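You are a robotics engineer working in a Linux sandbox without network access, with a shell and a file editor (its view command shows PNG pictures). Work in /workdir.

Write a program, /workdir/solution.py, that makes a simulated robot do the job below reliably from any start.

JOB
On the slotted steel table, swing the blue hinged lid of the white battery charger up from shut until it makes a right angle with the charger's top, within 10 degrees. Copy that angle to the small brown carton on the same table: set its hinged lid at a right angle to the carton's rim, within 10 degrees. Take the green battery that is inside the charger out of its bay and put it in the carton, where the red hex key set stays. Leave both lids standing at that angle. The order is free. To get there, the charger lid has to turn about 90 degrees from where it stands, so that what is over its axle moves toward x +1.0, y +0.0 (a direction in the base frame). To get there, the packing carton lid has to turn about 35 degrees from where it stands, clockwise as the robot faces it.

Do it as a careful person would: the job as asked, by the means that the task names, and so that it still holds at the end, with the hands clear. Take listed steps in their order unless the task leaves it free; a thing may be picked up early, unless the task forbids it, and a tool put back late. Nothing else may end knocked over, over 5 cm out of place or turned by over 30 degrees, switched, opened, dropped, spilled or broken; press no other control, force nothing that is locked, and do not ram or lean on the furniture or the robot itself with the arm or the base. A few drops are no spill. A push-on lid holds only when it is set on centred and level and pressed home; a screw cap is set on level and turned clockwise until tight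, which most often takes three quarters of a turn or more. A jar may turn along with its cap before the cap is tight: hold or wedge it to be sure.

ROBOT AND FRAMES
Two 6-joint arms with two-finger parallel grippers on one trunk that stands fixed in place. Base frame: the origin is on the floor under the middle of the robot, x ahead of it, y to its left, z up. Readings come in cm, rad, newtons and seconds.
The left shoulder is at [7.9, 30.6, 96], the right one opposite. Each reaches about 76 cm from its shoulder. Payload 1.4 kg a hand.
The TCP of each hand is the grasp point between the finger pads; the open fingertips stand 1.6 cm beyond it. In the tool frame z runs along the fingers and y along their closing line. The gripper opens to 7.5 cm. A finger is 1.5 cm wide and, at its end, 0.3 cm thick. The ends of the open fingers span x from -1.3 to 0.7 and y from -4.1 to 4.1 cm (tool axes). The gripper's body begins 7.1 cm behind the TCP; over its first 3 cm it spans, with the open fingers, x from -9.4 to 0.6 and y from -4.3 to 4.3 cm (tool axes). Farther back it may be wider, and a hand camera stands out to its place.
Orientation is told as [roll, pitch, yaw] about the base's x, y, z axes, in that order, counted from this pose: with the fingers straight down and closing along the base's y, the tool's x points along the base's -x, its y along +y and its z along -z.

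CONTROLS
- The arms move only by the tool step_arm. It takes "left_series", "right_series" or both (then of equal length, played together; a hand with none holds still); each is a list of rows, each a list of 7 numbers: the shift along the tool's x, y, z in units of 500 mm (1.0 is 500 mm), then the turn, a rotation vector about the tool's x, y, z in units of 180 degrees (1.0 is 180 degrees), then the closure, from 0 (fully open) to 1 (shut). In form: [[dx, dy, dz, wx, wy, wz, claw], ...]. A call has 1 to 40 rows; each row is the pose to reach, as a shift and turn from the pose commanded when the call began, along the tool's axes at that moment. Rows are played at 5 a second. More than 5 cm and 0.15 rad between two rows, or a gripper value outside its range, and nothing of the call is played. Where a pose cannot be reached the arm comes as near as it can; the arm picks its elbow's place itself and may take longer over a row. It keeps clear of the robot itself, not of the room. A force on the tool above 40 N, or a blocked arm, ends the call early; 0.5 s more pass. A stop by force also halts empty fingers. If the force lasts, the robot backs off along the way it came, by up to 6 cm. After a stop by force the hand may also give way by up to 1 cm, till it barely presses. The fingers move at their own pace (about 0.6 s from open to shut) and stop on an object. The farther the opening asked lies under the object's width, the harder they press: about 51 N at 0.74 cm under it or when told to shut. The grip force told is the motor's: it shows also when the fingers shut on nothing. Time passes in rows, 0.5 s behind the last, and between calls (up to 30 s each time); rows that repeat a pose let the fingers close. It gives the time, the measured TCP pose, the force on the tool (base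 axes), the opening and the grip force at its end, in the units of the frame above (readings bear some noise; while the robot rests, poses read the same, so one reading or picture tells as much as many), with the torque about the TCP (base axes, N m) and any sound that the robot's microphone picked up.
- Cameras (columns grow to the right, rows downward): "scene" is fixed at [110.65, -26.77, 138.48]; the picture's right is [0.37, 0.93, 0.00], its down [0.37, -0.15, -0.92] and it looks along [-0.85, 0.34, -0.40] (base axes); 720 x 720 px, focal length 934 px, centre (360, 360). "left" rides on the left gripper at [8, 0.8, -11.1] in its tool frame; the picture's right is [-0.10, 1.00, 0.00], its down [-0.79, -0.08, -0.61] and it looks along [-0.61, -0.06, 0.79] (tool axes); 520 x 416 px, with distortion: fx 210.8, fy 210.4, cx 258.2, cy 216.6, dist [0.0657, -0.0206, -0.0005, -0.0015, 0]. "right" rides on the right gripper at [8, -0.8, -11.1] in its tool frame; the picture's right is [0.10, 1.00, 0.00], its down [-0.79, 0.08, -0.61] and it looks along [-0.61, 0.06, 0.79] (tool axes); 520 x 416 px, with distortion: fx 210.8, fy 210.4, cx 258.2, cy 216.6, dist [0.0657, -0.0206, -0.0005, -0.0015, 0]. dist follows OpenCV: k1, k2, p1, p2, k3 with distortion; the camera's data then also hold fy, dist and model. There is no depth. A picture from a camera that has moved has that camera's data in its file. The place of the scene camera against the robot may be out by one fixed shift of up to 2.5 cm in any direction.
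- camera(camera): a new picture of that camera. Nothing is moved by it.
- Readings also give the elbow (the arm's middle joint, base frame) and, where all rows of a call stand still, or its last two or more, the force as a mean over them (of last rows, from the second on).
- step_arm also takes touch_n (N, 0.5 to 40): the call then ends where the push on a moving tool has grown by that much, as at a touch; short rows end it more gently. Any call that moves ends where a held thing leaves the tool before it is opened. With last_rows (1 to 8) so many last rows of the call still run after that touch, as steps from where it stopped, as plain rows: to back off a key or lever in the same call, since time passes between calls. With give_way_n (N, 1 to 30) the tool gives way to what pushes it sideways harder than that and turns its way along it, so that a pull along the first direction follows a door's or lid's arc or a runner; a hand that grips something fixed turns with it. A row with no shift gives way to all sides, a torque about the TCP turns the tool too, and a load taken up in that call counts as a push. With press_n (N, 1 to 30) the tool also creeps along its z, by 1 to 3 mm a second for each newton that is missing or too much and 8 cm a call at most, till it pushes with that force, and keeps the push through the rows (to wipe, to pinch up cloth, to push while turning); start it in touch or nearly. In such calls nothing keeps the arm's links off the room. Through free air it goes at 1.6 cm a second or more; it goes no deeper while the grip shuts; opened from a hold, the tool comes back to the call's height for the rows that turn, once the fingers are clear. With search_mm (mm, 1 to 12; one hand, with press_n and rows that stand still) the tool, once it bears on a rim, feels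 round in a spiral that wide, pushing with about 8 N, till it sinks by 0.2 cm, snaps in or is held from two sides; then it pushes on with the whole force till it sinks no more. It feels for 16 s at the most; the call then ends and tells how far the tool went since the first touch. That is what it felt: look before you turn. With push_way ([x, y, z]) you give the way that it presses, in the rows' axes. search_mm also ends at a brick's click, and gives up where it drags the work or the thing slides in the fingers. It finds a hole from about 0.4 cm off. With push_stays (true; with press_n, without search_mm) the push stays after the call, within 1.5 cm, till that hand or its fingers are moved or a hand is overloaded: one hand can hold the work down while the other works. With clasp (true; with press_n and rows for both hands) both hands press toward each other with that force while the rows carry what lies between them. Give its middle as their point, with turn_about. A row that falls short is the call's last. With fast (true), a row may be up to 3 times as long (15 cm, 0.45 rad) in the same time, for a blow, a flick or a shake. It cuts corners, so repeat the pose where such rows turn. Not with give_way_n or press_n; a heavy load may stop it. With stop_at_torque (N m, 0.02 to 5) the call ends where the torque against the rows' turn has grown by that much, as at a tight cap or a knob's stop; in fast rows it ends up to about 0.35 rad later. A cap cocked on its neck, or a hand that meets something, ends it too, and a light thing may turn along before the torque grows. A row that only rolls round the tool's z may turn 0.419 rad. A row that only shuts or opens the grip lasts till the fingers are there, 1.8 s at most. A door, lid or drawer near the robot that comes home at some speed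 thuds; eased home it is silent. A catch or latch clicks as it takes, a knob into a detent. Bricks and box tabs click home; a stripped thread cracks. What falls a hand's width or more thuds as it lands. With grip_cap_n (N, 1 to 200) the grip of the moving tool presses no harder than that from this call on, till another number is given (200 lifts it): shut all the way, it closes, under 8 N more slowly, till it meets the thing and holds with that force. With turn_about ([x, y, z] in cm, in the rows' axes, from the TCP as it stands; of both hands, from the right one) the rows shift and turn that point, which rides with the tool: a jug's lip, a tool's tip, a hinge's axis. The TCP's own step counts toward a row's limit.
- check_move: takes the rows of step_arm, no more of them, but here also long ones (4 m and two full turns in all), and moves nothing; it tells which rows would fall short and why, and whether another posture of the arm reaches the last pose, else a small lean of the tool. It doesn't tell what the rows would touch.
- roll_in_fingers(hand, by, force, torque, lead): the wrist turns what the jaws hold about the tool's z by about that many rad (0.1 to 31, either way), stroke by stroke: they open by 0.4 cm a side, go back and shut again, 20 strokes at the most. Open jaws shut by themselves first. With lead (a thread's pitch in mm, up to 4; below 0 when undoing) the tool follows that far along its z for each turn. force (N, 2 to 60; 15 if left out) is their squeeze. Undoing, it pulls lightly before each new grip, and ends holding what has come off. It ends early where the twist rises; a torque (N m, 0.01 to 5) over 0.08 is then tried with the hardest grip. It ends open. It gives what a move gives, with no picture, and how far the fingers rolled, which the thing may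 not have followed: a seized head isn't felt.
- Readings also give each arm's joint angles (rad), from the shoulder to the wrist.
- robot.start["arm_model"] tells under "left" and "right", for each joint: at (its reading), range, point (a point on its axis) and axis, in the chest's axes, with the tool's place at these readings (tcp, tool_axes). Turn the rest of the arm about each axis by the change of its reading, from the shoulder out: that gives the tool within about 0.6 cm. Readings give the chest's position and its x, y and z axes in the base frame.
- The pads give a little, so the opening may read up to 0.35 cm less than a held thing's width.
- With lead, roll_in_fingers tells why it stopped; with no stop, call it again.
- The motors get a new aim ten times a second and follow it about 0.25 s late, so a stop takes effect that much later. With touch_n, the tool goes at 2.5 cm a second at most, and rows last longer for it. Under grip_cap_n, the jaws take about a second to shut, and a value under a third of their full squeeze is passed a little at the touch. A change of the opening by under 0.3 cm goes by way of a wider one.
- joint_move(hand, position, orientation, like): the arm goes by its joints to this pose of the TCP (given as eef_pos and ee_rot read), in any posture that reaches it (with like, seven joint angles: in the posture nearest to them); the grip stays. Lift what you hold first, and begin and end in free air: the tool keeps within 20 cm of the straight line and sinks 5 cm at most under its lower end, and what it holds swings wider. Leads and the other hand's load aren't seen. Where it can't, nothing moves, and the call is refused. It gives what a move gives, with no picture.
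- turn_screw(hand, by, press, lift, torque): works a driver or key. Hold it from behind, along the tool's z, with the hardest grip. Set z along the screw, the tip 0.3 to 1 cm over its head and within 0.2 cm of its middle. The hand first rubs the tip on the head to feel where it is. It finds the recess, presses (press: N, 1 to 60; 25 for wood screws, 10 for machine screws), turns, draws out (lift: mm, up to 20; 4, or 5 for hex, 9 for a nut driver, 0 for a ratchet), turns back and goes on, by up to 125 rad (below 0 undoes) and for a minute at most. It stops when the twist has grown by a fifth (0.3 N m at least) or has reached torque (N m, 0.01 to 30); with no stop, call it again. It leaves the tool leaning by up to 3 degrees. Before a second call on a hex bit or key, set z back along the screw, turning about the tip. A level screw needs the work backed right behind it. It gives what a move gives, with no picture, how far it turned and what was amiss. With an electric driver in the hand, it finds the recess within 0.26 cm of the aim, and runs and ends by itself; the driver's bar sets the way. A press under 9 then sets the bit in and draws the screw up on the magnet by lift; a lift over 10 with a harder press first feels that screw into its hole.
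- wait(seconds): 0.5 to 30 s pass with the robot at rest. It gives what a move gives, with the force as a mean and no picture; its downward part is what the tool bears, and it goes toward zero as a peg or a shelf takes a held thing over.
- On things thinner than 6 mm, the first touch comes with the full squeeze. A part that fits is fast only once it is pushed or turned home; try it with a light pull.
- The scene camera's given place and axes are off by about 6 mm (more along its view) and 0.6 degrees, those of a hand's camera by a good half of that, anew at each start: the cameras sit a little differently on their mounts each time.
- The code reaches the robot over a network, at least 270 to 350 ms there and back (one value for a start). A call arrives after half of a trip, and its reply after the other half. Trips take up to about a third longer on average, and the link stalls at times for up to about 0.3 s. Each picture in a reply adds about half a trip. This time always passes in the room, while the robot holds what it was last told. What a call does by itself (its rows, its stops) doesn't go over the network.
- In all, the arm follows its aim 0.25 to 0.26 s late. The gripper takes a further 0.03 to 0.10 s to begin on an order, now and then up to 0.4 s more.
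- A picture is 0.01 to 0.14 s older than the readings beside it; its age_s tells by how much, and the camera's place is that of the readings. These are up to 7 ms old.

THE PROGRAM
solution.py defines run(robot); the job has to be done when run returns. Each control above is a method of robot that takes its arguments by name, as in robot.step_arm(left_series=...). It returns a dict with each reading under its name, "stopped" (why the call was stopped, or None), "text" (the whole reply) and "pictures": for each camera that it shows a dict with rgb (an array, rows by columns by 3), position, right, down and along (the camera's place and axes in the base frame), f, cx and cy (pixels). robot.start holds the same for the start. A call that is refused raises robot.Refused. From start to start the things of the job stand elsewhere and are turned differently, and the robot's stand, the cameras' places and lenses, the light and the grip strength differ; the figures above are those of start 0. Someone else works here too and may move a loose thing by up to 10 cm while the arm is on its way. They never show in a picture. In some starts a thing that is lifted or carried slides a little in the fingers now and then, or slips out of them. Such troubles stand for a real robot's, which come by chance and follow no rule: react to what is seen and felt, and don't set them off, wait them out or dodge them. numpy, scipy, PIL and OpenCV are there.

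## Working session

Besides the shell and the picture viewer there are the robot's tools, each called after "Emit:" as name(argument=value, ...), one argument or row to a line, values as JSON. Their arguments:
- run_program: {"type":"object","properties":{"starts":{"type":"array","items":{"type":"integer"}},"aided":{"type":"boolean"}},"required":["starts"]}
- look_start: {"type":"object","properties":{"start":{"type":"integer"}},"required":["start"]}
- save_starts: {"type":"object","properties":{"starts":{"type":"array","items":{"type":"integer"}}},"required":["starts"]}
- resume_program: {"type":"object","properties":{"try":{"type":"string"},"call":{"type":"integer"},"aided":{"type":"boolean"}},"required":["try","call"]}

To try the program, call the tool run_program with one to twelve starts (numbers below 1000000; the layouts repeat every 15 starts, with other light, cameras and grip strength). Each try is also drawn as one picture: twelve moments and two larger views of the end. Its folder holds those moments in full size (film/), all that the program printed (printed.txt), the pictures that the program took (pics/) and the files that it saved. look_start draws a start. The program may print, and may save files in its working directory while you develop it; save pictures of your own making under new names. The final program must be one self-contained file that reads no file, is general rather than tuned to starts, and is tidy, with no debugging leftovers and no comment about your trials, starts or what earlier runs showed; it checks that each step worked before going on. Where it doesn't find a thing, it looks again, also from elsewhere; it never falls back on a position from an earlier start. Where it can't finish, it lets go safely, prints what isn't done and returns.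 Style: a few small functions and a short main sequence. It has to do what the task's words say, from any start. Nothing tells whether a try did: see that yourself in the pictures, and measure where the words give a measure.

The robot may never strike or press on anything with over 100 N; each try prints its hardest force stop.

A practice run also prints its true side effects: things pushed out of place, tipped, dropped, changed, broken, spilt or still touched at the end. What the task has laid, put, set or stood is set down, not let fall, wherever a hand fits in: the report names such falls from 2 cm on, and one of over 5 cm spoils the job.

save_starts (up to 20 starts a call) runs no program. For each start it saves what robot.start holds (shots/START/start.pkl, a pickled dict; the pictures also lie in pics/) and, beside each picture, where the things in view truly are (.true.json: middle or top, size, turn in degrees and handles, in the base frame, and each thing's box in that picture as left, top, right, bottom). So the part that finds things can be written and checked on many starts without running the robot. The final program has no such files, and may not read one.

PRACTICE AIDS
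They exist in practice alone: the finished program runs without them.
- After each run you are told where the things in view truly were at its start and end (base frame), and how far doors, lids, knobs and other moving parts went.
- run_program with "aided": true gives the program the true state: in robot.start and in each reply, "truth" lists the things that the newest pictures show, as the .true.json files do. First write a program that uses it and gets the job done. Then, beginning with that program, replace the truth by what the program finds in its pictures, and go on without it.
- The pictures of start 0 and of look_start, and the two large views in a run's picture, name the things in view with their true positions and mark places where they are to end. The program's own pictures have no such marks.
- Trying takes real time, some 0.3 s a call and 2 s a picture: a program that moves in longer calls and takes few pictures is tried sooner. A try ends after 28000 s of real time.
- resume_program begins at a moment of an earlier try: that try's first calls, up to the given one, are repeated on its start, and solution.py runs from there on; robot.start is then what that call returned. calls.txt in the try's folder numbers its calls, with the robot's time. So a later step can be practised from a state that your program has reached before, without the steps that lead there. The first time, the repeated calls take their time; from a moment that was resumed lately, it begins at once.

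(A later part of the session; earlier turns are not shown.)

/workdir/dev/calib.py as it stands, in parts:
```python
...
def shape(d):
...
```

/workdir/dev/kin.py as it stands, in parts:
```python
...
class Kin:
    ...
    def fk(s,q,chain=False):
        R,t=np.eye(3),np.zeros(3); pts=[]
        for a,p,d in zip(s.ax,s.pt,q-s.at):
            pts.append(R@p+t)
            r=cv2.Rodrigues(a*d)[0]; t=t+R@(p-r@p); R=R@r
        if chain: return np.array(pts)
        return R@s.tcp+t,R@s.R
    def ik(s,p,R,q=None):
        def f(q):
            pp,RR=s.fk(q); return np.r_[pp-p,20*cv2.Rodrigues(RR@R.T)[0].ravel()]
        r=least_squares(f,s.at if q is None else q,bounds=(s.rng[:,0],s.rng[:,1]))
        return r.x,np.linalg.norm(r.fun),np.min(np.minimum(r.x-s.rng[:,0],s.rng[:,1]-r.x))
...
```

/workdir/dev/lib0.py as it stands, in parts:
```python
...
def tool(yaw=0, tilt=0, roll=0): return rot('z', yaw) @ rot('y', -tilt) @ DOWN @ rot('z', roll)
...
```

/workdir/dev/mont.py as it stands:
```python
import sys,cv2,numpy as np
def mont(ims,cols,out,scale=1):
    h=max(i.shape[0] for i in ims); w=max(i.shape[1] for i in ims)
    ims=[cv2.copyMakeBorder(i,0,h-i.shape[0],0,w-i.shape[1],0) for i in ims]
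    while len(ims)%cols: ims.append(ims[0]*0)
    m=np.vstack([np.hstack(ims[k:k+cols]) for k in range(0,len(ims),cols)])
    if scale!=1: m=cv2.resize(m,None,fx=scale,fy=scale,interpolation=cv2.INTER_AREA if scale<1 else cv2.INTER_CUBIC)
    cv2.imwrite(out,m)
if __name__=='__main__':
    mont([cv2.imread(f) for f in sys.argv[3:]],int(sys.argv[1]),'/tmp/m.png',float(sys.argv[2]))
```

View /tmp/m.png

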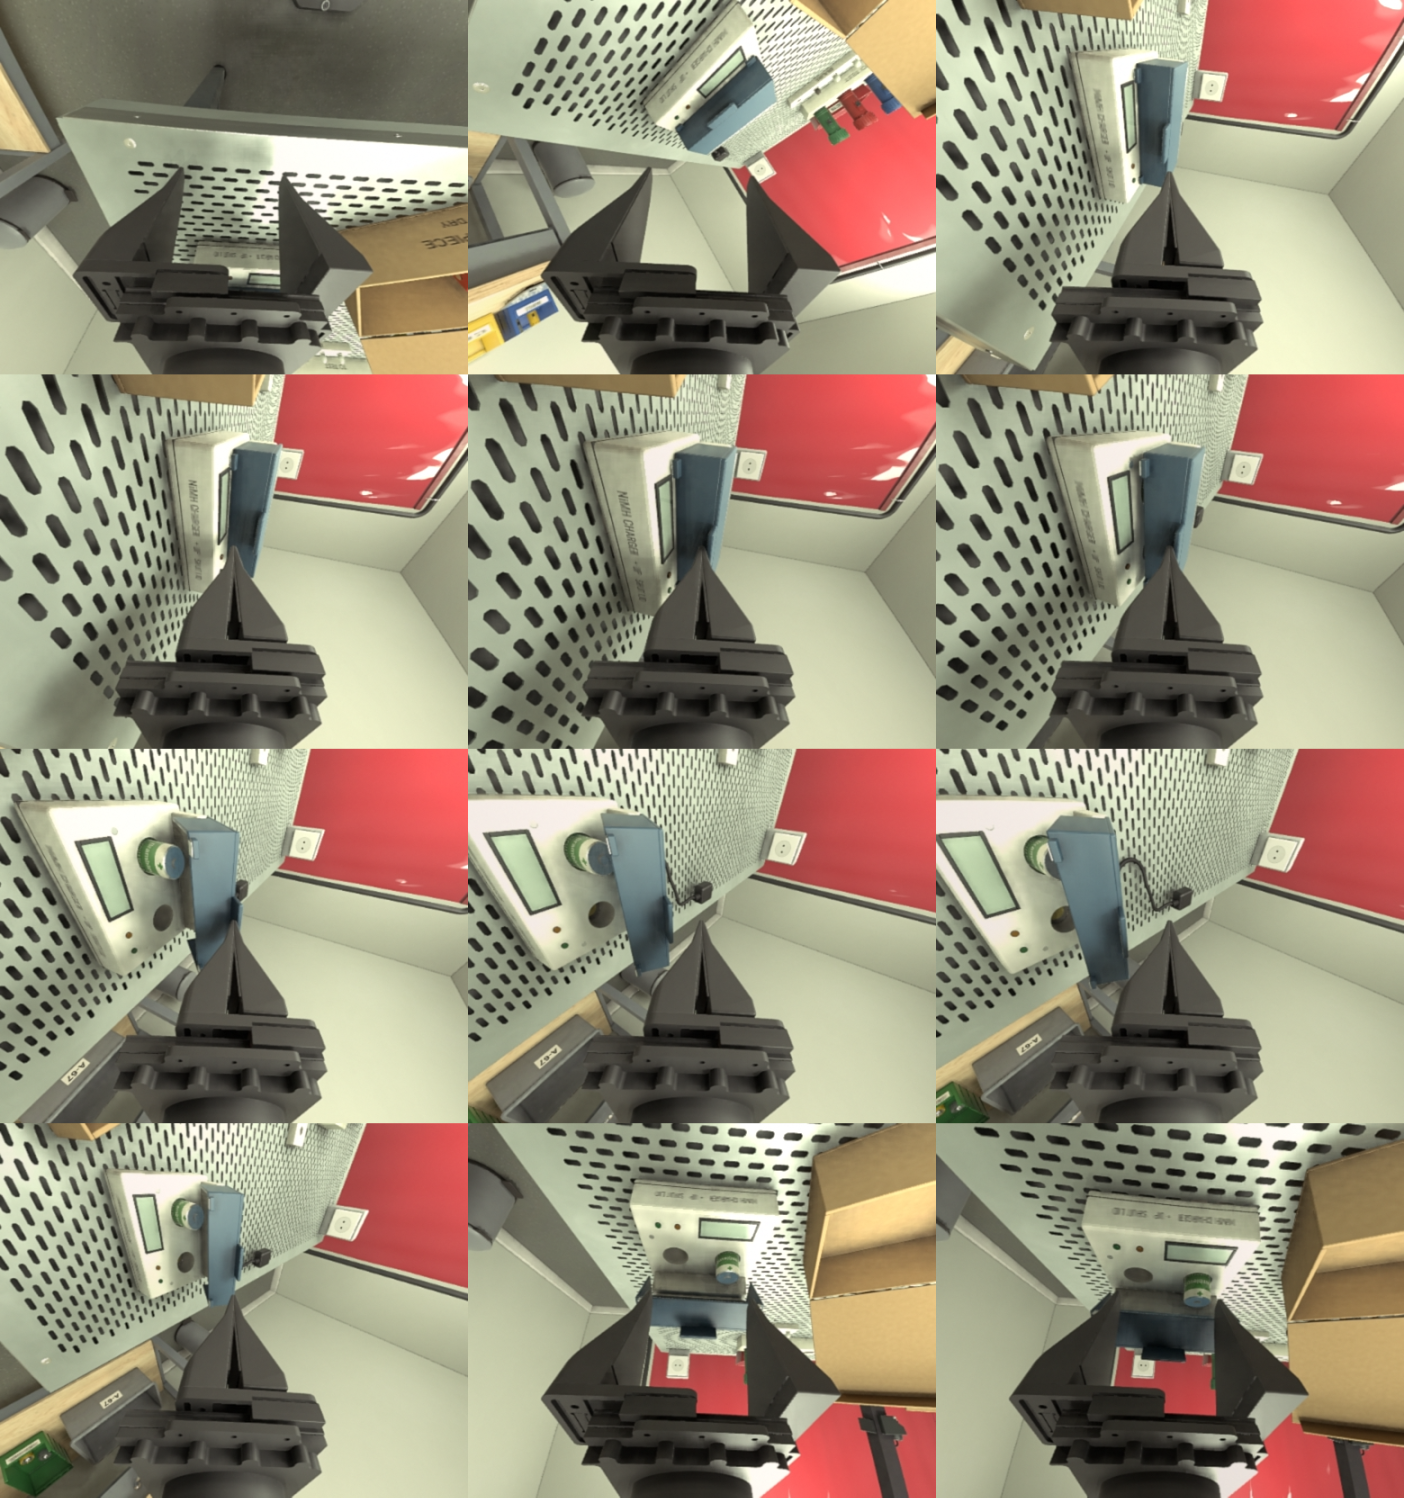

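```bash
cd /workdir/dev; cat > chk.py <<'E'
from kin import *
np.set_printoptions(precision=2,suppress=True,linewidth=170)
st=pickle.load(open('/workdir/shots/14/start.pkl','rb')); k=Kin(st,'right')
L=pickle.load(open('../runs/004_start14/right.pkl','rb'))
d=[]
for cp,cR,r in L:
    q=np.array(r['right_joint angles'])[J]; p,R=k.fk(q); d.append(p-r['right_eef_pos'])
print(np.mean(d,0),np.std(d,0))
print(L[3][2]['text'])
for a in np.arange(2.2,3.06,.1):
    q=k.at.copy(); q[2]=a; c=k.fk(q,True); print(round(a,2),np.linalg.norm(c[3]-c[1]))
for x in (55,60,65):
  for p,t in(((x-7.4,-17,91.7),60),((x,-17,99.2),42),((x,-17,99.2),50),((x-4.6,-14,90.5),55)):
    print(p,t,k.ik(np.array(p),tool(0,t)))
E
python3 chk.py; grep -h -i -m3 "reach" ../runs/*/calls.txt ../runs/*/printed.txt; head -20 ../runs/003_start5/calls.txt
```

```text
[ 0.01 -0.01 -0.01] [0.02 0.03 0.03]
t: 6.9
left_eef_pos: [39.92, 29.98, 88.58]
left_ee_rot: [0.005, -0.011, -0.007]
left_ft_force: [-0.4, -0.1, -0.1]
left_torque: [-0.04, -0.04, -0.01]
left_opening: 7.5
left_gripper_force: 0.1
left_joint angles: [0.003, 0.464, 0.0, 1.627, 1.04, 1.576, -0.003]
left_elbow: [19.72, 29.9, 119.55]
right_eef_pos: [52.0, -27.18, 98.08]
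right_ee_rot: [0.002, -0.447, 0.004]
right_ft_force: [-4.6, -0.5, -1.6]
right_torque: [0.03, -0.07, 0.02]
right_opening: 7.5
right_gripper_force: 0.1
right_joint angles: [0.065, 0.496, 0.0, 1.218, 0.981, 1.597, 0.056]
right_elbow: [20.64, -28.86, 119.2]
right joints allow a turn about the tool's z of: [1.92, -2.094]
chest position: [0.01, -0.01, 95.99]
chest axes: [[1.0, 0.0, 0.0], [0.0, 1.0, 0.0], [0.0, 0.0, 1.0]]
2.2 28.77245780743893
2.3 26.596487932625436
2.4 24.354533458203118
2.5 22.05234957375367
2.6 19.695917626640977
2.7 17.291484833411374
2.8 14.845659049452557
2.9 12.365638239583909
3.0 9.859818189840137
(47.6, -17, 91.7) 60 (array([ 0.42,  0.12,  2.3 , -0.29,  1.93,  0.22]), np.float64(4.713207304057789e-14), np.float64(0.756041773937894))
(55, -17, 99.2) 42 (array([0.31, 0.43, 1.37, 0.63, 1.77, 0.23]), np.float64(4.263256414560601e-14), np.float64(0.907702298709989))
(55, -17, 99.2) 50 (array([0.32, 0.33, 1.59, 0.37, 1.82, 0.21]), np.float64(2.842170943040401e-14), np.float64(1.1629263113790933))
(50.4, -14, 90.5) 55 (array([ 0.45,  0.29,  2.07, -0.13,  1.93,  0.27]), np.float64(1.4069977794441662e-10), np.float64(0.987161975300678))
(52.6, -17, 91.7) 60 (array([ 0.36,  0.28,  2.1 , -0.26,  1.88,  0.19]), np.float64(3.6230712748823524e-14), np.float64(0.9501999918914508))
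(60, -17, 99.2) 42 (array([0.27, 0.65, 1.03, 0.74, 1.75, 0.21]), np.float64(3.6404482152219934e-14), np.float64(0.7938901066766373))
(60, -17, 99.2) 50 (array([0.29, 0.52, 1.32, 0.45, 1.79, 0.19]), np.float64(2.8603318605739617e-06), np.float64(1.086261464803685))
(55.4, -14, 90.5) 55 (array([ 0.4 ,  0.44,  1.85, -0.08,  1.89,  0.24]), np.float64(9.633168203328728e-11), np.float64(1.2011946422727025))
(57.6, -17, 91.7) 60 (array([ 0.32,  0.43,  1.88, -0.2 ,  1.85,  0.16]), np.float64(1.5888218580782548e-14), np.float64(1.1705713808832257))
(65, -17, 99.2) 42 (array([0.25, 1.09, 0.24, 1.09, 1.74, 0.19]), np.float64(0.13525604859349302), np.float64(0.20525024866603467))
(65, -17, 99.2) 50 (array([0.26, 0.76, 0.94, 0.59, 1.77, 0.17]), np.float64(2.1381830701985742e-11), np.float64(0.9017300925504178))
(60.4, -14, 90.5) 55 (array([0.35, 0.6 , 1.6 , 0.01, 1.86, 0.21]), np.float64(4.33798560646139e-12), np.float64(1.2477144378667315))
right hand out of reach, approached as far as the arm can: row 5 (row 5: joint 4 at its end (1 is at the shoulder); short by 1.4 cm and 0.0 rad)
dict_keys(['stopped', 'text', 't', 'left_eef_pos', 'left_ee_rot', 'left_ft_force', 'left_torque', 'left_opening', 'left_gripper_force', 'left_joint angles', 'left_elbow', 'right_eef_pos', 'right_ee_rot', 'right_ft_force', 'right_torque', 'right_opening', 'right_gripper_force', 'right_joint angles', 'right_elbow', 'right hand out of reach, approached as far as the arm can', "right joints allow a turn about the tool's z of", 'chest position', 'chest axes', 'truth', 'pictures'])
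1 3.1 s step_arm
2 3.5 s camera
3 6.2 s step_arm
4 6.5 s camera
5 8.5 s step_arm
6 8.8 s camera
7 9.2 s camera
8 11.8 s step_arm
9 12.1 s camera
10 12.6 s camera
11 15.0 s step_arm
12 15.3 s camera
13 15.7 s camera
14 19.6 s step_arm
15 20.0 s camera
16 20.5 s camera
17 23.9 s step_arm
18 24.2 s camera
19 24.7 s camera
20 27.5 s step_arm
```

```bash
cd /workdir/dev; mkdir -p old; cp p_*.py tv.py old/
cat > p_head.py <<'E'
"""Opens the charger, moves its green battery into the carton and stands both lids upright.

Lengths are in cm and angles in degrees, but for joint angles and rotation vectors (rad).
"""
import itertools
from collections import namedtuple

import cv2
import numpy as np
from numpy.linalg import norm
from scipy.ndimage import map_coordinates
from scipy.optimize import least_squares
from scipy.spatial import cKDTree
from scipy.spatial.transform import Rotation

TABLE_Z = 85.0
SLOT_PITCH = np.array([1.03, 1.045])
UP = np.array([0.0, 0.0, 1.0])


class Trouble(Exception):
    """A step that did not work."""


# ---------------------------------------------------------------- geometry

def spin(vector):
    return cv2.Rodrigues(np.asarray(vector, float))[0]


def spin_of(matrix):
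    return Rotation.from_matrix(matrix).as_rotvec()


def turn(axis, degrees):
    return spin(np.radians(degrees) * np.eye(3)["xyz".index(axis)])


def attitude(yaw, tilt):
    """Tool axes with the fingers raised by tilt from straight down, toward the bearing yaw."""
    return turn("z", yaw) @ turn("y", 180 - tilt)


def bearing(vector):
    return np.degrees(np.arctan2(vector[1], vector[0]))


def block(xs, ys, zs):
    return np.array(list(itertools.product(xs, ys, zs)), float)


class Pose(namedtuple("Pose", "place axes")):
    def at(self, local):
        return self.place + np.asarray(local, float) @ self.axes.T

    def local(self, points):
        return (points - self.place) @ self.axes

    def moved(self, by):
        return Pose(self.place + by, self.axes)

    def back(self, by):
        return self.moved(-by * self.axes[:, 2])

    def step_to(self, other):
        return np.r_[other.place - self.place, spin_of(other.axes @ self.axes.T)]

    def distance(self, other):
        step = self.step_to(other)
        return max(norm(step[:3]), 30 * norm(step[3:]))


def between(poses, pace):
    """Poses at most pace apart on the way from the first pose through the others."""
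    for start, end in zip(poses, poses[1:]):
        step, count = start.step_to(end), int(start.distance(end) / pace) + 1
        for k in range(1, count + 1):
            yield Pose(start.place + step[:3] * k / count, spin(step[3:] * k / count) @ start.axes)
E
cat > p_shapes.py <<'E'


# ---------------------------------------------------------------- the things

# Blocks (colour, x, y, z) in a frame on the hinge: y runs along it and the shut lid points to -x.
SHAPES = {
    "charger": {
        "colour": "blue", "hinge": 6.7, "yaws": (-25, 0, 25), "angles": (0, 30, 60, 90),
        "body": [("white", (-10.05, 0.45), (-6.5, 6.5), (-6.7, -2.95)),
                 ("white", (-1.15, 0.4), (-5.9, 5.9), (-2.95, -0.3)),
                 ("white", (-0.4, 0.25), (-5.45, 5.45), (-0.25, 0.35)),
                 ("dark", (-9.55, -7.25), (-0.55, 5.0), (-3.0, -2.9))],
        "lid": [("blue", (-6.5, -0.3), (-5.9, 5.9), (0.0, 0.3)),
                ("blue", (-6.5, -6.3), (-5.9, 5.9), (-2.95, 0.0)),
                ("blue", (-6.3, -1.15), (-5.9, -5.7), (-2.95, 0.0)),
                ("blue", (-6.3, -1.15), (5.7, 5.9), (-2.95, 0.0)),
                ("blue", (-8.1, -6.5), (-1.75, 1.75), (-0.05, 0.3)),
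                ("blue", (-7.15, -6.5), (-5.6, -4.75), (-2.95, -2.5)),
                ("blue", (-7.15, -6.5), (4.75, 5.6), (-2.95, -2.5))],
    },
    "carton": {
        "colour": "brown", "hinge": 6.1, "yaws": range(0, 360, 20), "angles": (90, 125),
        "body": [("brown", (-14.05, -0.05), (-11, 11), (-6.1, -5.8)),
                 ("brown", (-14.05, -13.75), (-11, 11), (-6.1, -0.1)),
                 ("brown", (-0.35, -0.05), (-11, 11), (-6.1, -0.1)),
                 ("brown", (-14.05, -0.05), (-11, -10.7), (-6.1, -0.1)),
                 ("brown", (-14.05, -0.05), (10.7, 11), (-6.1, -0.1))],
        "lid": [("brown", (-14.05, 0.0), (-11, 11), (-0.1, 0.2)),
                ("brown", (-13.6, -13.4), (-10.4, 10.4), (-1.9, -0.1)),
                ("brown", (-15.6, -14.05), (-1.8, 1.8), (-0.1, 0.2))],
    },
}
BAYS = [(-4.0, 3.0, -3.0), (-4.0, -3.0, -3.0)]
BATTERY = np.array([(1.3 * np.cos(a), 1.3 * np.sin(a), z) for a in np.arange(12) * np.pi / 6 for z in (-2.5, 0, 2.5)])


class Lidded:
    """A box with a hinged lid."""

    CORNERS = block((0, 1), (0, 1), (0, 1))
    EDGES = np.array([(a, a | bit) for a in range(8) for bit in (1, 2, 4) if not a & bit])

    def __init__(self, shape, pose, angle):
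        self.shape, self.pose, self.angle = shape, pose, angle
        self.colours = np.array([part[0] for part in shape["body"] + shape["lid"]] + ["none"])
        self.spans = np.array([part[1:] for part in shape["body"] + shape["lid"]], float)
        self.on_lid = np.arange(len(self.spans)) >= len(shape["body"])
        self.part_axes = np.where(self.on_lid[:, None, None], pose.axes @ turn("y", angle), pose.axes)

    def shifted(self, by):
        """A copy moved by (x, y, z, rotation vector, lid angle)."""
        return Lidded(self.shape, Pose(self.pose.place + by[:3], spin(by[3:6]) @ self.pose.axes), self.angle + by[6])

    def corners(self):
        local = self.spans[:, None, :, 0] + self.CORNERS * np.diff(self.spans)[:, None, :, 0]
        return self.pose.place + local @ self.part_axes.transpose(0, 2, 1)

    def coloured(self):
        return self.corners()[self.colours[:-1] == self.shape["colour"]]

    def cast(self, origin, rays):
        """The colour that each ray meets first, and how far off."""
        start, slope = (origin - self.pose.place) @ self.part_axes, rays @ self.part_axes
        cuts = (self.spans - start[..., None])[:, None] / (slope[..., None] + 1e-12)
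        enter, leave = cuts.min(3).max(2), cuts.max(3).min(2)
        reach = np.where((enter < leave) & (enter > 0), enter, np.inf)
        return self.colours[np.where(np.isfinite(reach.min(0)), reach.argmin(0), -1)], reach.min(0)

    def gap(self, points):
        """The least distance of any of the points from the box."""
        local = (points - self.pose.place) @ self.part_axes
        beyond = np.maximum(self.spans[:, None, :, 0] - local, local - self.spans[:, None, :, 1])
        return (norm(np.maximum(beyond, 0), axis=2) + np.minimum(beyond.max(2), 0)).min()
E
cat > p_see.py <<'E'


# ---------------------------------------------------------------- pictures

class View:
    """A white-balanced picture with its camera and its colour masks."""

    def __init__(self, picture, camera=None, hidden=()):
        axes = np.array([picture["right"], picture["down"], picture["along"]], float).T
        self.camera = camera or Pose(np.array(picture["position"], float), axes)
        f = picture["f"]
        self.lens = np.array([[f, 0, picture["cx"]], [0, picture.get("fy", f), picture["cy"]], [0, 0, 1]])
        self.dist = np.array(picture.get("dist", np.zeros(5)), float)
        rgb = picture["rgb"].astype(np.float32)
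        some = rgb[::4, ::4].reshape(-1, 3)
        pale = some[(some.min(1) > 0.65 * some.max(1)) & (some.max(1) < 250) & (some.mean(1) > 100)]
        self.rgb = rgb / np.median(pale / pale[:, 1:2], 0) if len(pale) > 100 else rgb
        log = np.log(cv2.GaussianBlur(self.rgb, (0, 0), 0.7) + 3)
        red, blue = log[..., 0] - log[..., 1], log[..., 2] - log[..., 1]
        self.masks = {
            "blue": (blue - red > 0.17) & (blue - red < 0.85) & (blue > 0.05) & (red < -0.04),
            "brown": (red > 0.11) & (red < 0.48) & (blue < -0.13) & (blue > -0.7) & (-blue > 0.72 * red),
            "red": (red > 0.55) & (blue > -0.45),
            "green": (red < -0.22) & (blue < -0.18),
            "dark": log[..., 1] < cv2.blur(log[..., 1], (9, 9)) - 0.15,
        }
        self.free = cv2.erode(1 - self.silhouette(hidden), np.ones((9, 9), np.uint8))

    def project(self, points):
        p = self.camera.local(points)
        depth = np.maximum(p[..., 2], 0.3)
        x, y = p[..., 0] / depth, p[..., 1] / depth
        r2 = np.minimum(x * x + y * y, 2.6)
        k1, k2, p1, p2, k3 = self.dist
        gain = 1 + r2 * (k1 + r2 * (k2 + r2 * k3))
        u = x * gain + 2 * p1 * x * y + p2 * (r2 + 2 * x * x)
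        v = y * gain + 2 * p2 * x * y + p1 * (r2 + 2 * y * y)
        return np.stack([u, v], -1) * np.diag(self.lens)[:2] + self.lens[:2, 2] - 0.5

    def rays(self, pixels):
        plain = cv2.undistortPoints(np.reshape(pixels, (-1, 1, 2)) + 0.5, self.lens, self.dist).reshape(-1, 2)
        rays = np.c_[plain, np.ones(len(plain))] @ self.camera.axes.T
        return rays / norm(rays, axis=1, keepdims=True)

    def at_height(self, pixels, z):
        origin, rays = self.camera.place, self.rays(pixels)
        return origin + rays * ((z - origin[2]) / np.minimum(rays[:, 2:], -0.02))

    def silhouette(self, bodies):
        """A mask of the convex bodies, each given by its corners."""
        canvas = np.zeros(self.rgb.shape[:2], np.uint8)
        for corners in bodies:
            pixels = np.round(8 * np.clip(self.project(corners), -3000, 3000)).astype(np.int32)
            cv2.fillConvexPoly(canvas, cv2.convexHull(pixels), 1, shift=3)
        return canvas

    def cover(self, bodies, colour):
        """Pixels of the colour that the bodies cover, less a share of the others that they cover."""
        covered = self.silhouette(bodies) & self.free
        return np.count_nonzero(covered & self.masks[colour]) - 0.35 * np.count_nonzero(covered)

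    def blobs(self, colour, least):
        """Pixels of each patch of a colour, the largest first."""
        mask = cv2.morphologyEx(self.masks[colour] * self.free, cv2.MORPH_OPEN, np.ones((3, 3), np.uint8))
        _, labels, stats, _ = cv2.connectedComponentsWithStats(mask)
        order = 1 + np.argsort(-stats[1:, cv2.CC_STAT_AREA])
        return [np.argwhere(labels == k)[:, ::-1] for k in order[:8] if stats[k, cv2.CC_STAT_AREA] >= least]


def sample(image, pixels):
    return map_coordinates(image, [pixels[..., 1], pixels[..., 0]], output=float, order=1)


def slot_rays(view):
    """Rays to the middles of the table's slots."""
    grey = cv2.GaussianBlur(view.rgb[..., 1], (0, 0), 0.6)
    steel = cv2.morphologyEx(grey, cv2.MORPH_CLOSE, np.ones((19, 19), np.uint8))
    _, labels, stats, middles = cv2.connectedComponentsWithStats(((grey < 0.62 * steel) & (steel > 80)).view(np.uint8))
    inner = cv2.erode(view.free, np.ones((3, 3), np.uint8), borderValue=0)
    whole = np.bincount(labels[inner == 0], minlength=len(stats)) == 0
    rays, pixels = view.rays(middles), stats[:, cv2.CC_STAT_AREA]
    steep, height = np.maximum(-rays[:, 2], 0.01), view.camera.place[2] - TABLE_Z
    area = pixels * (height / view.lens[0, 0]) ** 2 * (rays @ view.camera.axes[:, 2] / steep) ** 3
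    return rays[whole & (steep > 0.33) & (pixels >= 8) & (area > 0.15) & (area < 1.6)]


def level(view):
    """Turns and raises the view's camera till the table's slots make a level, even grid, if they show well."""
    rays, (origin, axes) = slot_rays(view), view.camera
    if len(rays) < 25:
        return
    rays = rays[np.argsort(rays[:, 2])[:350]]
    to_grid = np.array([[0.5, 0.5], [0.5, -0.5]]) / SLOT_PITCH[:, None]

    def grid(fix):
        turned = rays @ spin(fix[:3]).T
        return turned[:, :2] * ((origin[2] + fix[3] - TABLE_Z) / np.maximum(-turned[:, 2:], 0.05)) @ to_grid

    def neighbours(fix, count):
        return cKDTree(grid(fix)).query(grid(fix), count + 1)[1][:, 1:]

    def misfit(fix, pairs):
        spots = grid(fix)
        steps = spots[pairs] - spots[:, None]
        return (steps - np.round(steps)).ravel()

    leans, pairs = np.radians([-10, -5, 0, 5, 10]), neighbours(np.zeros(4), 4)
    tries = np.array(list(itertools.product(leans, leans, [0], (-3, -1.5, 0, 1.5, 3))))
    fix = max(tries, key=lambda fix: np.cos(2 * np.pi * misfit(fix, pairs)).sum())
    for count, scale in ((4, 0.1), (8, 0.05), (20, 0.04)):
        pairs = neighbours(fix, count)
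        fix = least_squares(misfit, fix, args=(pairs,), loss="cauchy", f_scale=scale, x_scale=[1, 1, 1, 20]).x
    if np.mean(np.abs(misfit(fix, pairs)) < 0.1) > 0.65 and norm(fix[:3]) < 0.28 and abs(fix[3]) < 5:
        view.camera = Pose(origin + fix[3] * UP, spin(fix[:3]) @ axes)


def outline(view, thing):
    """Points on the visible borders of the thing's colours, with their outward normals in the picture."""
    origin, ends = view.camera.place, thing.corners()[:, thing.EDGES].reshape(-1, 2, 3)
    counts = np.clip(norm(np.diff(view.project(ends), axis=1)[:, 0], axis=1) // 5, 1, 60).astype(int)
    edge = np.repeat(np.arange(len(ends)), counts)
    run = ends[edge, 1] - ends[edge, 0]
    points = ends[edge, 0] + run * np.concatenate([(np.arange(n) + 0.7) / (n + 0.4) for n in counts])[:, None]
    pixels, far = view.project(points), norm(points - origin, axis=1)
    normals = (view.project(points + 0.001 * run) - pixels)[:, ::-1] * [1, -1]
    normals /= norm(normals, axis=1, keepdims=True) + 1e-12

    def colour_at(offset):
        return thing.cast(origin, view.rays(pixels + offset * normals))[0]

    plus, minus = colour_at(0.4), colour_at(-0.4)
    flip = np.isin(plus, list(view.masks))
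    normals[flip] *= -1
    colours = np.where(flip, plus, minus)
    keep = (flip != np.isin(minus, list(view.masks))) & (colour_at(-2.5) == colours) & (colour_at(2.5) != colours)
    keep &= (sample(view.free, pixels) > 0.9) & (view.camera.local(points)[:, 2] > 2)
    keep &= thing.cast(origin, (points - origin) / far[:, None])[1] > far - 0.05
    return points[keep], normals[keep], colours[keep], thing.on_lid[edge[keep] // 12]


def borders(view, pixels, normals, colours, reach):
    """How far out along each normal the colour ends in the picture; nan where it does not."""
    steps = np.arange(-reach - 4, reach + 4.1, 0.5)
    line = pixels[:, None] + steps[:, None] * normals[:, None]
    rgb = np.stack([sample(view.rgb[..., c], line) for c in range(3)], -1)
    free, match = sample(view.free, line), np.zeros(line.shape[:2])
    for colour in set(colours):
        match[colours == colour] = sample(view.masks[colour].view(np.uint8), line[colours == colour])
    k = np.arange(8, len(steps) - 8)
    contrast = norm(rgb[:, k + 1] - rgb[:, k - 1], axis=2)
    inside = np.max([match[:, k - j] for j in (2, 4, 6)], axis=0)
    outside = np.mean([match[:, k + j] for j in (4, 6, 8)], axis=0)
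    score = np.sqrt(contrast) * inside * (1 - outside) * np.minimum(free[:, k + 4], free[:, k - 4])
    score *= (contrast >= np.roll(contrast, 1, 1)) & (contrast > np.roll(contrast, -1, 1))
    rows, best = np.arange(len(score)), 1 + np.argmax((score / (1 + (steps[k] / reach) ** 2))[:, 1:-1], axis=1)
    before, peak, after = (contrast[rows, best + j] for j in (-1, 0, 1))
    offsets = steps[k][best] + 0.25 * (after - before) / np.maximum(2 * peak - before - after, 1e-6)
    return np.where(score[rows, best] > 0.8, offsets, np.nan)


def snap(view, thing):
    """Lays the thing's outline on the picture. Gives the thing, its points that lie on a border and all its points."""
    stiffness, total = np.array([1, 1, 15, 400, 400, 15, 0.1]) ** 2, np.zeros(7)
    for reach in (12, 8, 5, 3, 3, 2):
        points, normals, colours, on_lid = outline(view, thing)
        pixels, arm = view.project(points), points - thing.pose.place
        offsets = borders(view, pixels, normals, colours, reach)
        motions = [*np.eye(3), *(np.cross(axis, arm) for axis in np.eye(3)),
                   np.radians(np.cross(thing.pose.axes[:, 1], arm)) * on_lid[:, None]]
        slopes = np.stack([((view.project(points + 1e-4 * m) - pixels) * normals).sum(1) * 1e4 for m in motions], 1)
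        a, b, step = slopes[np.isfinite(offsets)], offsets[np.isfinite(offsets)], np.zeros(7)
        for _ in range(5):
            trusted = a.T / (1 + ((b - a @ step) / (0.35 * reach)) ** 2)
            step = np.linalg.solve(trusted @ a + np.diag(stiffness), trusted @ b - stiffness * total)
        thing, total = thing.shifted(step), total + step
    return thing, np.sum(np.abs(b - a @ step) < 1.2), len(points)


def climb(score, steps):
    """The offsets at which the score is best, by a pattern search from zero in ever shorter steps."""
    best, top = np.zeros(len(steps)), score(np.zeros(len(steps)))
    moves = [move for move in np.vstack([np.diag(steps), -np.diag(steps)]) if move.any()]
    for size in np.repeat([1, 0.5, 0.25, 0.12], 3):
        for move in moves:
            value = score(best + size * move)
            if value > top:
                best, top = best + size * move, value
    return best


def in_workspace(place):
    return 28 < place[0] < 82 and abs(place[1]) < 50


def find(view, shape, guess=None):
    """The thing of this shape, near the guess or else anywhere on the table; None if it does not show."""
    def cover(thing):
        return view.cover(thing.coloured(), shape["colour"])

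    def resting(middle, yaw, angle):
        thing = Lidded(shape, Pose((TABLE_Z + shape["hinge"]) * UP, turn("z", yaw)), angle)
        centre = thing.coloured().mean((0, 1))
        return thing.shifted(np.r_[view.at_height(middle, centre[2])[0] - centre, 0, 0, 0, 0])

    if guess:
        place = np.r_[guess.pose.place[:2], TABLE_Z + shape["hinge"]]
        seeds = [Lidded(shape, Pose(place, turn("z", bearing(guess.pose.axes[:, 0]))), guess.angle)]
    else:
        middles = [blob.mean(0) for blob in view.blobs(shape["colour"], 200)]
        seeds = [resting(*choice) for choice in itertools.product(middles, shape["yaws"], shape["angles"])]
        seeds = sorted((seed for seed in seeds if in_workspace(seed.pose.place)), key=cover)[-5:]
    climbed = [seed.shifted(climb(lambda by: cover(seed.shifted(by)), [1.5, 1.5, 0, 0, 0, 0.12, 10])) for seed in seeds]
    fits = [snap(view, thing) for thing in climbed + seeds[-1:]]
    fits = [(hits - 0.3 * count, thing) for thing, hits, count in fits if hits > max(25, 0.45 * count)]
    return max(fits, key=lambda fit: fit[0])[1] if fits else None
E
cat > p_hand.py <<'E'


# ---------------------------------------------------------------- arms and hands

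def hand_parts(opening):
    """Corners of the convex parts of a hand in its tool frame; the first three show in its own camera."""
    finger = np.vstack([block((1.6,), (0.6, -1.2), (0, 0.3)), block((-5.5,), (1.0, -6.3), (0, 2.3))])
    finger = finger[:, [1, 2, 0]] + [0, opening / 2, 0]
    wide = opening / 2 + 2.3
    return [finger, finger * [1, -1, 1], block((0.9, -9.4), (-5, 5), (-6.5, -10.1)),
            block((-5, -9.4), (-wide, wide), (-4.6, -7)), block((-1.3, -13), (-3, 3), (-11, -21)),
            block((7.5, 11), (-2.7, 2.7), (-10.3, -13.8)), block((-1.3, 8), (-1, 1), (-11.4, -12.6))]


def hand_cloud(opening):
    """Points that fill the hand."""
    shares = block(*[np.linspace(0, 1, 5)] * 3)[:, None]
    weights = np.where(Lidded.CORNERS, shares, 1 - shares).prod(2)
    return np.vstack([weights @ part for part in hand_parts(opening)])


def camera_mount(picture, tool, opening):
    """The hand camera's pose in the tool frame, shifted till the fingers' edges lie where the picture has them."""
    view = View(picture)
    edges = [((0.6, 0.13, 2.0), (0.77, 0.64, -1.46), 5), ((0.77, 0.64, -1.46), (1.07, 2.21, -6.06), 16),
             ((-3.8, 0, -3.0), (-0.99, 0, 1.11), 12), ((-0.99, 0, 1.11), (0.26, 0, 1.66), 3)]
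    starts, ends = np.vstack([np.linspace(a, b, 2 * n + 1)[1::2, None] + [np.zeros(3), 1e-3 * np.subtract(b, a)]
                              for a, b, n in edges]).transpose(1, 0, 2) + [0, opening / 2, 0]
    points, ahead = (tool.at(np.vstack([a, b * [1, -1, 1]])) for a, b in ((starts, ends), (ends, starts)))
    normals = (view.project(ahead) - view.project(points))[:, ::-1] * [1, -1]
    normals /= norm(normals, axis=1, keepdims=True)
    grey, shift = np.log(view.rgb[..., 1] + 10), np.zeros(3)
    for step, count, width in ((0.15, 8, 3), (0.05, 4, 1.5), (0.02, 3, 1)):
        shifts = shift + step * block(*[range(-count, count + 1)] * 3)
        pixels = view.project(points - shifts[:, None])
        contrast = sample(grey, pixels + width * normals) - sample(grey, pixels - width * normals)
        shift = shifts[np.tanh(contrast / 0.3).sum(1).argmax()]
    return Pose(tool.local(view.camera.place + shift), tool.axes.T @ view.camera.axes)


class Arm:
    """Kinematics of the six joints that move."""

    JOINTS = [0, 1, 3, 4, 5, 6]

    def __init__(self, start, side):
        model, chest = start["arm_model"][side], np.array(start["chest position"])
        self.zero, limits, self.axes, pivots = (np.array(model[key])[self.JOINTS]
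                                                for key in ("at", "range", "axis", "point"))
        self.low, self.high = limits[:, 0] + [0.05, 0.05, 0.4, 0.05, 0.3, 0.05], limits[:, 1] - 0.05
        self.pivots, self.tool = pivots + chest, Pose(model["tcp"] + chest, np.array(model["tool_axes"]).T)

    def forward(self, joints):
        """The tool's pose and how it changes with each joint."""
        link, axes, pivots = Pose(np.zeros(3), np.eye(3)), [], []
        for axis, pivot, angle in zip(self.axes, self.pivots, joints - self.zero):
            axes.append(link.axes @ axis)
            pivots.append(link.at(pivot))
            turned = link.axes @ spin(axis * angle)
            link = Pose(pivots[-1] - turned @ pivot, turned)
        tool = Pose(link.at(self.tool.place), link.axes @ self.tool.axes)
        return tool, np.c_[np.cross(axes, tool.place - pivots), axes].T

    def solve(self, pose, joints):
        """Joint angles for the pose, or None."""
        for _ in range(15):
            tool, slopes = self.forward(joints)
            if tool.distance(pose) < 0.005:
                return joints
            step = np.linalg.solve(slopes, tool.step_to(pose))
            joints = np.clip(joints + step / max(1, 2 * np.abs(step).max()), self.low, self.high)
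        return None


class Hand:
    """One hand. Its poses are the real ones: the motors' readings with the sag that its camera last showed."""

    WRIST = np.array([-4.3, 0, -24])
    FRICTION = np.radians([[-0.15, -0.85, -0.5, -0.55, -0.25, -0.25], [0.15, 0.45, 0.5, 0.55, 0.25, 0.25]])

    def __init__(self, robot, side):
        self.robot, self.side, self.arm = robot, side, Arm(robot.start, side)
        self.lean, self.lift, self.load = np.eye(3), 0.0, np.zeros((0, 3))
        self.claw, self.rising = 0.0, np.zeros(6, int)
        self.note(robot.start)
        self.aim, self.lead = self.read, self.FRICTION.copy()
        self.mount = camera_mount(robot.start["pictures"][side], self.read, self.opening)

    def note(self, reply):
        self.joints = np.array(reply[self.side + "_joint angles"])[Arm.JOINTS]
        self.read, self.opening = self.arm.forward(self.joints)[0], reply[self.side + "_opening"]

    def sagged(self, pose, lean, lift):
        return Pose(pose.at(self.WRIST) + lift * UP - lean @ pose.axes @ self.WRIST, lean @ pose.axes)

    @property
    def pose(self):
        return self.sagged(self.read, self.lean, self.lift)

    def solve(self, pose, joints=None):
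        return self.arm.solve(self.sagged(pose, self.lean.T, -self.lift), self.joints if joints is None else joints)

    def look(self):
        """A levelled view from the hand; the levelling tells the hand's sag."""
        picture, pose = self.robot.camera(camera=self.side)["pictures"][self.side], self.pose
        hidden = [pose.at(part) for part in [*hand_parts(self.opening)[:3], self.load] if len(part)]
        view = View(picture, Pose(pose.at(self.mount.place), pose.axes @ self.mount.axes), hidden)
        level(view)
        self.lean = view.camera.axes @ (self.read.axes @ self.mount.axes).T
        self.lift += view.camera.place[2] - self.pose.at(self.mount.place)[2]
        view.camera = Pose(self.pose.at(self.mount.place), view.camera.axes)
        return view

    def play(self, aims, **options):
        aims = list(between([self.aim, *aims], 4))
        for first in range(0, len(aims), 40):
            batch = aims[first:first + 40]
            rows = [np.r_[self.aim.local(aim.place) / 50, spin_of(self.aim.axes.T @ aim.axes) / np.pi, self.claw].tolist()
                    for aim in batch]
            reply = self.robot.step_arm(**{self.side + "_series": rows}, **options)
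            self.note(reply)
            self.aim = batch[-1]
            if reply["stopped"] or "out of reach" in reply["text"] or self.read.distance(self.aim) > 6:
                self.aim, self.lead = self.read, self.FRICTION.copy()
                raise Trouble(f"the {self.side} hand stopped short ({reply['stopped'] or 'out of reach'})")

    def move(self, poses, pace, free=True):
        """Goes through the poses, leading each joint by its friction, which it learns in free air."""
        joints, aims = self.joints, []
        for pose in between([self.pose, *poses], pace):
            before, joints = joints, self.solve(pose, joints)
            if joints is None:
                raise Trouble(f"the {self.side} hand cannot reach there")
            self.rising = np.where(np.abs(joints - before) > 0.001, joints > before, self.rising)
            aims.append(self.arm.forward(joints + self.lead[self.rising, range(6)])[0])
        self.play(aims + aims[-1:])
        if free:
            self.lead[self.rising, range(6)] += np.clip(joints - self.joints, -0.008, 0.008)
            self.lead = np.clip(self.lead, self.FRICTION - 0.025, self.FRICTION + 0.025)

    def settle(self, pose, pace=1.0):
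        """Goes to the pose through free air and makes up for what it falls short."""
        for _ in range(3):
            self.move([pose], pace)
            if norm(self.pose.place - pose.place) < 0.15:
                return

    def grip(self, opening, force=200):
        self.claw = float(np.clip(1 - opening / 7.5, 0, 1))
        self.play([self.aim] * 5, grip_cap_n=force)
E
cat > p_job.py <<'E'


# ---------------------------------------------------------------- the cell

class Cell:
    """The two hands and what is known of the things on the table."""

    def __init__(self, robot):
        self.robot, self.things = robot, {}
        self.hands = [Hand(robot, side) for side in ("right", "left")]

    def overview(self):
        picture = self.robot.camera(camera="scene")["pictures"]["scene"]
        view = View(picture, hidden=[hand.pose.at(part) for hand in self.hands for part in hand_parts(hand.opening)])
        level(view)
        return view

    def sight(self, name, view):
        """Updates a thing from the view; tells whether it showed."""
        known = self.things.get(name)
        thing = known and find(view, SHAPES[name], known) or find(view, SHAPES[name])
        if thing:
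            self.things[name] = thing
        return thing

    def survey(self):
        view = self.overview()
        for name in SHAPES:
            if not self.sight(name, view) and name not in self.things:
                raise Trouble(f"the {name} is not to be seen")
        return view

    def room(self, hand, pose, cloud):
        """How far the hand would be from the table, the things and the other hand."""
        points = pose.at(cloud)
        others = [other.pose.at((-3, 0, -8)) for other in self.hands if other is not hand]
        return min(points[:, 2].min() - TABLE_Z, norm(points - others[0], axis=1).min() - 11,
                   *(thing.gap(points) for thing in self.things.values()))

    def travel(self, hand, goal):
        """Takes the shortest way that keeps clear, if need be by drawing up and back at its ends."""
        start, cloud = hand.pose, np.vstack([hand_cloud(hand.opening), hand.load])

        def detours(pose):
            home = (hand.arm.pivots[0] - pose.place) * [1, 1, 0]
            shifts = [(0, 4), (0, 8), (5, 4), (5, 9), (10, 6), (10, 13), (17, 15)]
            return [pose, pose.back(6)] + [pose.moved(a * home / norm(home) + b * UP) for a, b in shifts]

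        def length(way):
            return sum(a.distance(b) for a, b in zip(way, way[1:]))

        best, least = None, np.inf
        for way in sorted(([start, a, b, goal] for a in detours(start) for b in detours(goal)), key=length):
            cost, joints = length(way), hand.joints
            for pose in between(way, 2.5):
                if cost >= least:
                    break
                joints = hand.solve(pose, joints)
                cost += np.inf if joints is None else 6 * max(0, 2.5 - self.room(hand, pose, cloud)) ** 3
            if cost < least:
                best, least = way, cost
        if best is None:
            raise Trouble(f"the {hand.side} hand has no way there")
        hand.move(best[1:], 2.5)

    def choose(self, hands, options, poses_of, opening):
        """The hand and the option whose poses leave the most room, to the things and in the joints."""
        best, most = None, -np.inf
        for hand in hands:
            cloud = hand_cloud(opening)
            for option in options:
                merit, joints = np.inf, hand.joints
                for pose in poses_of(option):
                    joints = hand.solve(pose, joints)
                    if joints is None or merit <= most:
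                        break
                    slack = np.minimum(joints - hand.arm.low, hand.arm.high - joints).min()
                    merit = min(merit, min(self.room(hand, pose, cloud), 2.5) + 3 * min(slack, 0.4))
                else:
                    best, most = ((hand, option), merit) if merit > most else (best, most)
        if best is None:
            raise Trouble("no hand reaches there")
        return best

    def approach(self, hand, name, pose_of):
        """Brings the hand to a pose that is tied to a thing, looking again till both agree."""
        for _ in range(5):
            self.travel(hand, pose_of(self.things[name]))
            view = hand.look()
            if not self.sight(name, view):
                self.survey()
            elif hand.pose.distance(pose_of(self.things[name])) < 1.0:
                return self.things[name], view
        raise Trouble(f"the {hand.side} hand does not find the {name}")

    def park(self, hand):
        self.travel(hand, Pose(np.array([30, 1.25 * hand.arm.pivots[0, 1], 103]), attitude(0, 25)))


# ---------------------------------------------------------------- the job

# Where the pads take a lid (in the lid's frame), the hand's yaw and tilt with the lid upright,
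# the share of the lid's turn that the hand follows, and the openings to come with and to hold with.
Hold = namedtuple("Hold", "spot yaw tilt follow wide narrow")
HOLDS = {
    "charger": [Hold((-7.45, 0, 0.1), 0, tilt, (60 - tilt) / 90, 6.0, 0.0) for tilt in (44, 48, 52)],
    "carton": [Hold((-10, 9 * end, 0), -90 * end + yaw, tilt, 0.8, 7.5, 1.0)
               for end in (1, -1) for yaw in (0, -15, 15) for tilt in (55, 65, 45)],
}


def hold_pose(hold, thing, angle):
    axes = thing.pose.axes @ turn("y", hold.follow * (angle - 90)) @ attitude(hold.yaw, hold.tilt)
    return Pose(thing.pose.at(turn("y", angle) @ hold.spot) - axes @ (-0.35, 0, 1.0), axes)


def stand_lid(cell, name):
    """Takes the lid between the fingers and swings it upright."""
    cell.survey()
    thing = cell.things[name]
    hand, hold = cell.choose(cell.hands, HOLDS[name], lambda hold: [
        hold_pose(hold, thing, angle).back(by) for angle in (thing.angle, 90) for by in (0, 8)], 7.5)
    hand.grip(hold.wide)
    thing, _ = cell.approach(hand, name, lambda thing: hold_pose(hold, thing, thing.angle).back(8))
    for _ in range(3):
        if abs(thing.angle - 90) < 4:
            return
        thing, _ = cell.approach(hand, name, lambda thing: hold_pose(hold, thing, thing.angle).back(4))
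        hand.settle(hold_pose(hold, thing, thing.angle))
        hand.grip(hold.narrow, 12)
        hand.move([hold_pose(hold, thing, angle) for angle in np.linspace(thing.angle, 90, 8)], 0.6, free=False)
        hand.grip(hold.wide)
        hand.move([hand.pose.back(6)], 1.5)
        cell.things[name] = Lidded(thing.shape, thing.pose, 90)
        thing, _ = cell.approach(hand, name, lambda thing: hold_pose(hold, thing, thing.angle).back(8))
    raise Trouble(f"the lid stands at {thing.angle:.0f} degrees")


def battery_pose(middle, yaw, tilt=55):
    """The hand's pose that holds an upright battery by its top."""
    axes = attitude(yaw, tilt)
    return Pose(middle + axes @ turn("y", tilt - 55) @ attitude(0, 55).T @ (-0.6, 0, 1.8), axes)


def take_battery(cell):
    """Draws the battery out of its bay."""
    def grasp(thing, bay, yaw):
        return battery_pose(thing.pose.at(bay), bearing(thing.pose.axes[:, 0]) + yaw)

    thing = cell.things["charger"]
    hand, yaw = cell.choose(cell.hands, (0, -8, 8), lambda yaw: [
        grasp(thing, bay, yaw).back(by) for bay in BAYS for by in (1, 8)], 4.4)
    thing, view = cell.approach(hand, "charger", lambda thing: grasp(thing, np.mean(BAYS, 0), yaw).back(8))
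    bay = max(BAYS, key=lambda bay: view.cover([thing.pose.at(bay + BATTERY)], "green"))
    hand.grip(4.6)
    thing, _ = cell.approach(hand, "charger", lambda thing: grasp(thing, bay, yaw).back(4))
    hand.settle(grasp(thing, bay, yaw))
    hand.grip(0, 30)
    if not 2.0 < hand.opening < 2.9:
        raise Trouble("the fingers missed the battery")
    hand.load = hand.pose.local(thing.pose.at(bay + BATTERY))
    lifted = hand.pose.moved(3.4 * UP)
    hand.move([lifted], 0.7, free=False)
    hand.move([lifted.back(5)], 1.5)
    return hand


def put_battery(cell, hand):
    """Stands the battery on a free spot of the carton's floor."""
    def resting(thing, option):
        x, y, yaw, tilt = option
        return battery_pose(thing.pose.at((x, y, -3.3)), yaw, tilt)

    cell.survey()
    thing = cell.things["carton"]
    ahead = bearing(thing.pose.at((-7, 0, 0)) - hand.arm.pivots[0])
    options = list(itertools.product((-7, -9.5, -4.5), (-4.5, -2, -7), ahead + np.array([0, -20, 20, -40]), (55, 48)))
    _, option = cell.choose([hand], options, lambda option: [
        resting(thing, option).moved(by * UP) for by in (0, 3, 8)], 4.4)
    thing, _ = cell.approach(hand, "carton", lambda thing: resting(thing, option).moved(8 * UP))
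    hand.settle(resting(thing, option).moved(0.8 * UP))
    hand.move([resting(thing, option).moved(-0.1 * UP)], 0.3, free=False)
    hand.grip(4.6)
    hand.load = np.zeros((0, 3))
    hand.move([hand.pose.moved(8 * UP)], 1.2)
    hand.look()


def run(robot):
    cell = Cell(robot)
    cell.survey()
    stand_lid(cell, "charger")
    hand = take_battery(cell)
    put_battery(cell, hand)
    cell.park(hand)
    stand_lid(cell, "carton")
    for hand in cell.hands:
        cell.park(hand)
    cell.survey()
E
cat > p_dbg.py <<'E'


# ================================================================ development only
import pickle, time, traceback
np.set_printoptions(precision=2, suppress=True, linewidth=170)
LOG, LAST = [], {}
def true_thing(T, name):
    t = {x['name']: x for x in (T['things'] if isinstance(T, dict) else T)}
    lid, body = {'charger': ('charger lid', 'battery charger'), 'carton': ('packing carton lid', 'packing carton')}[name]
    if lid not in t: return None
    yaw = t[body]['yaw'] + 90 if body in t else bearing(t[lid]['axis']) - 90
    return Lidded(SHAPES[name], Pose(np.array(t[lid]['pivot']), turn('z', yaw)), t[lid]['now'])
class Spy:
    def __init__(s, robot): s.r, s.start, s.Refused = robot, robot.start, robot.Refused
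    def camera(s, **k):
        r = s.r.camera(**k); LAST.update(cam=k['camera'], reply=r, n=LAST.get('n', 0) + 1); return r
    def step_arm(s, **k):
        r = s.r.step_arm(**k); LAST.update(t=r['t'], n=LAST.get('n', 0) + 1, step=r)
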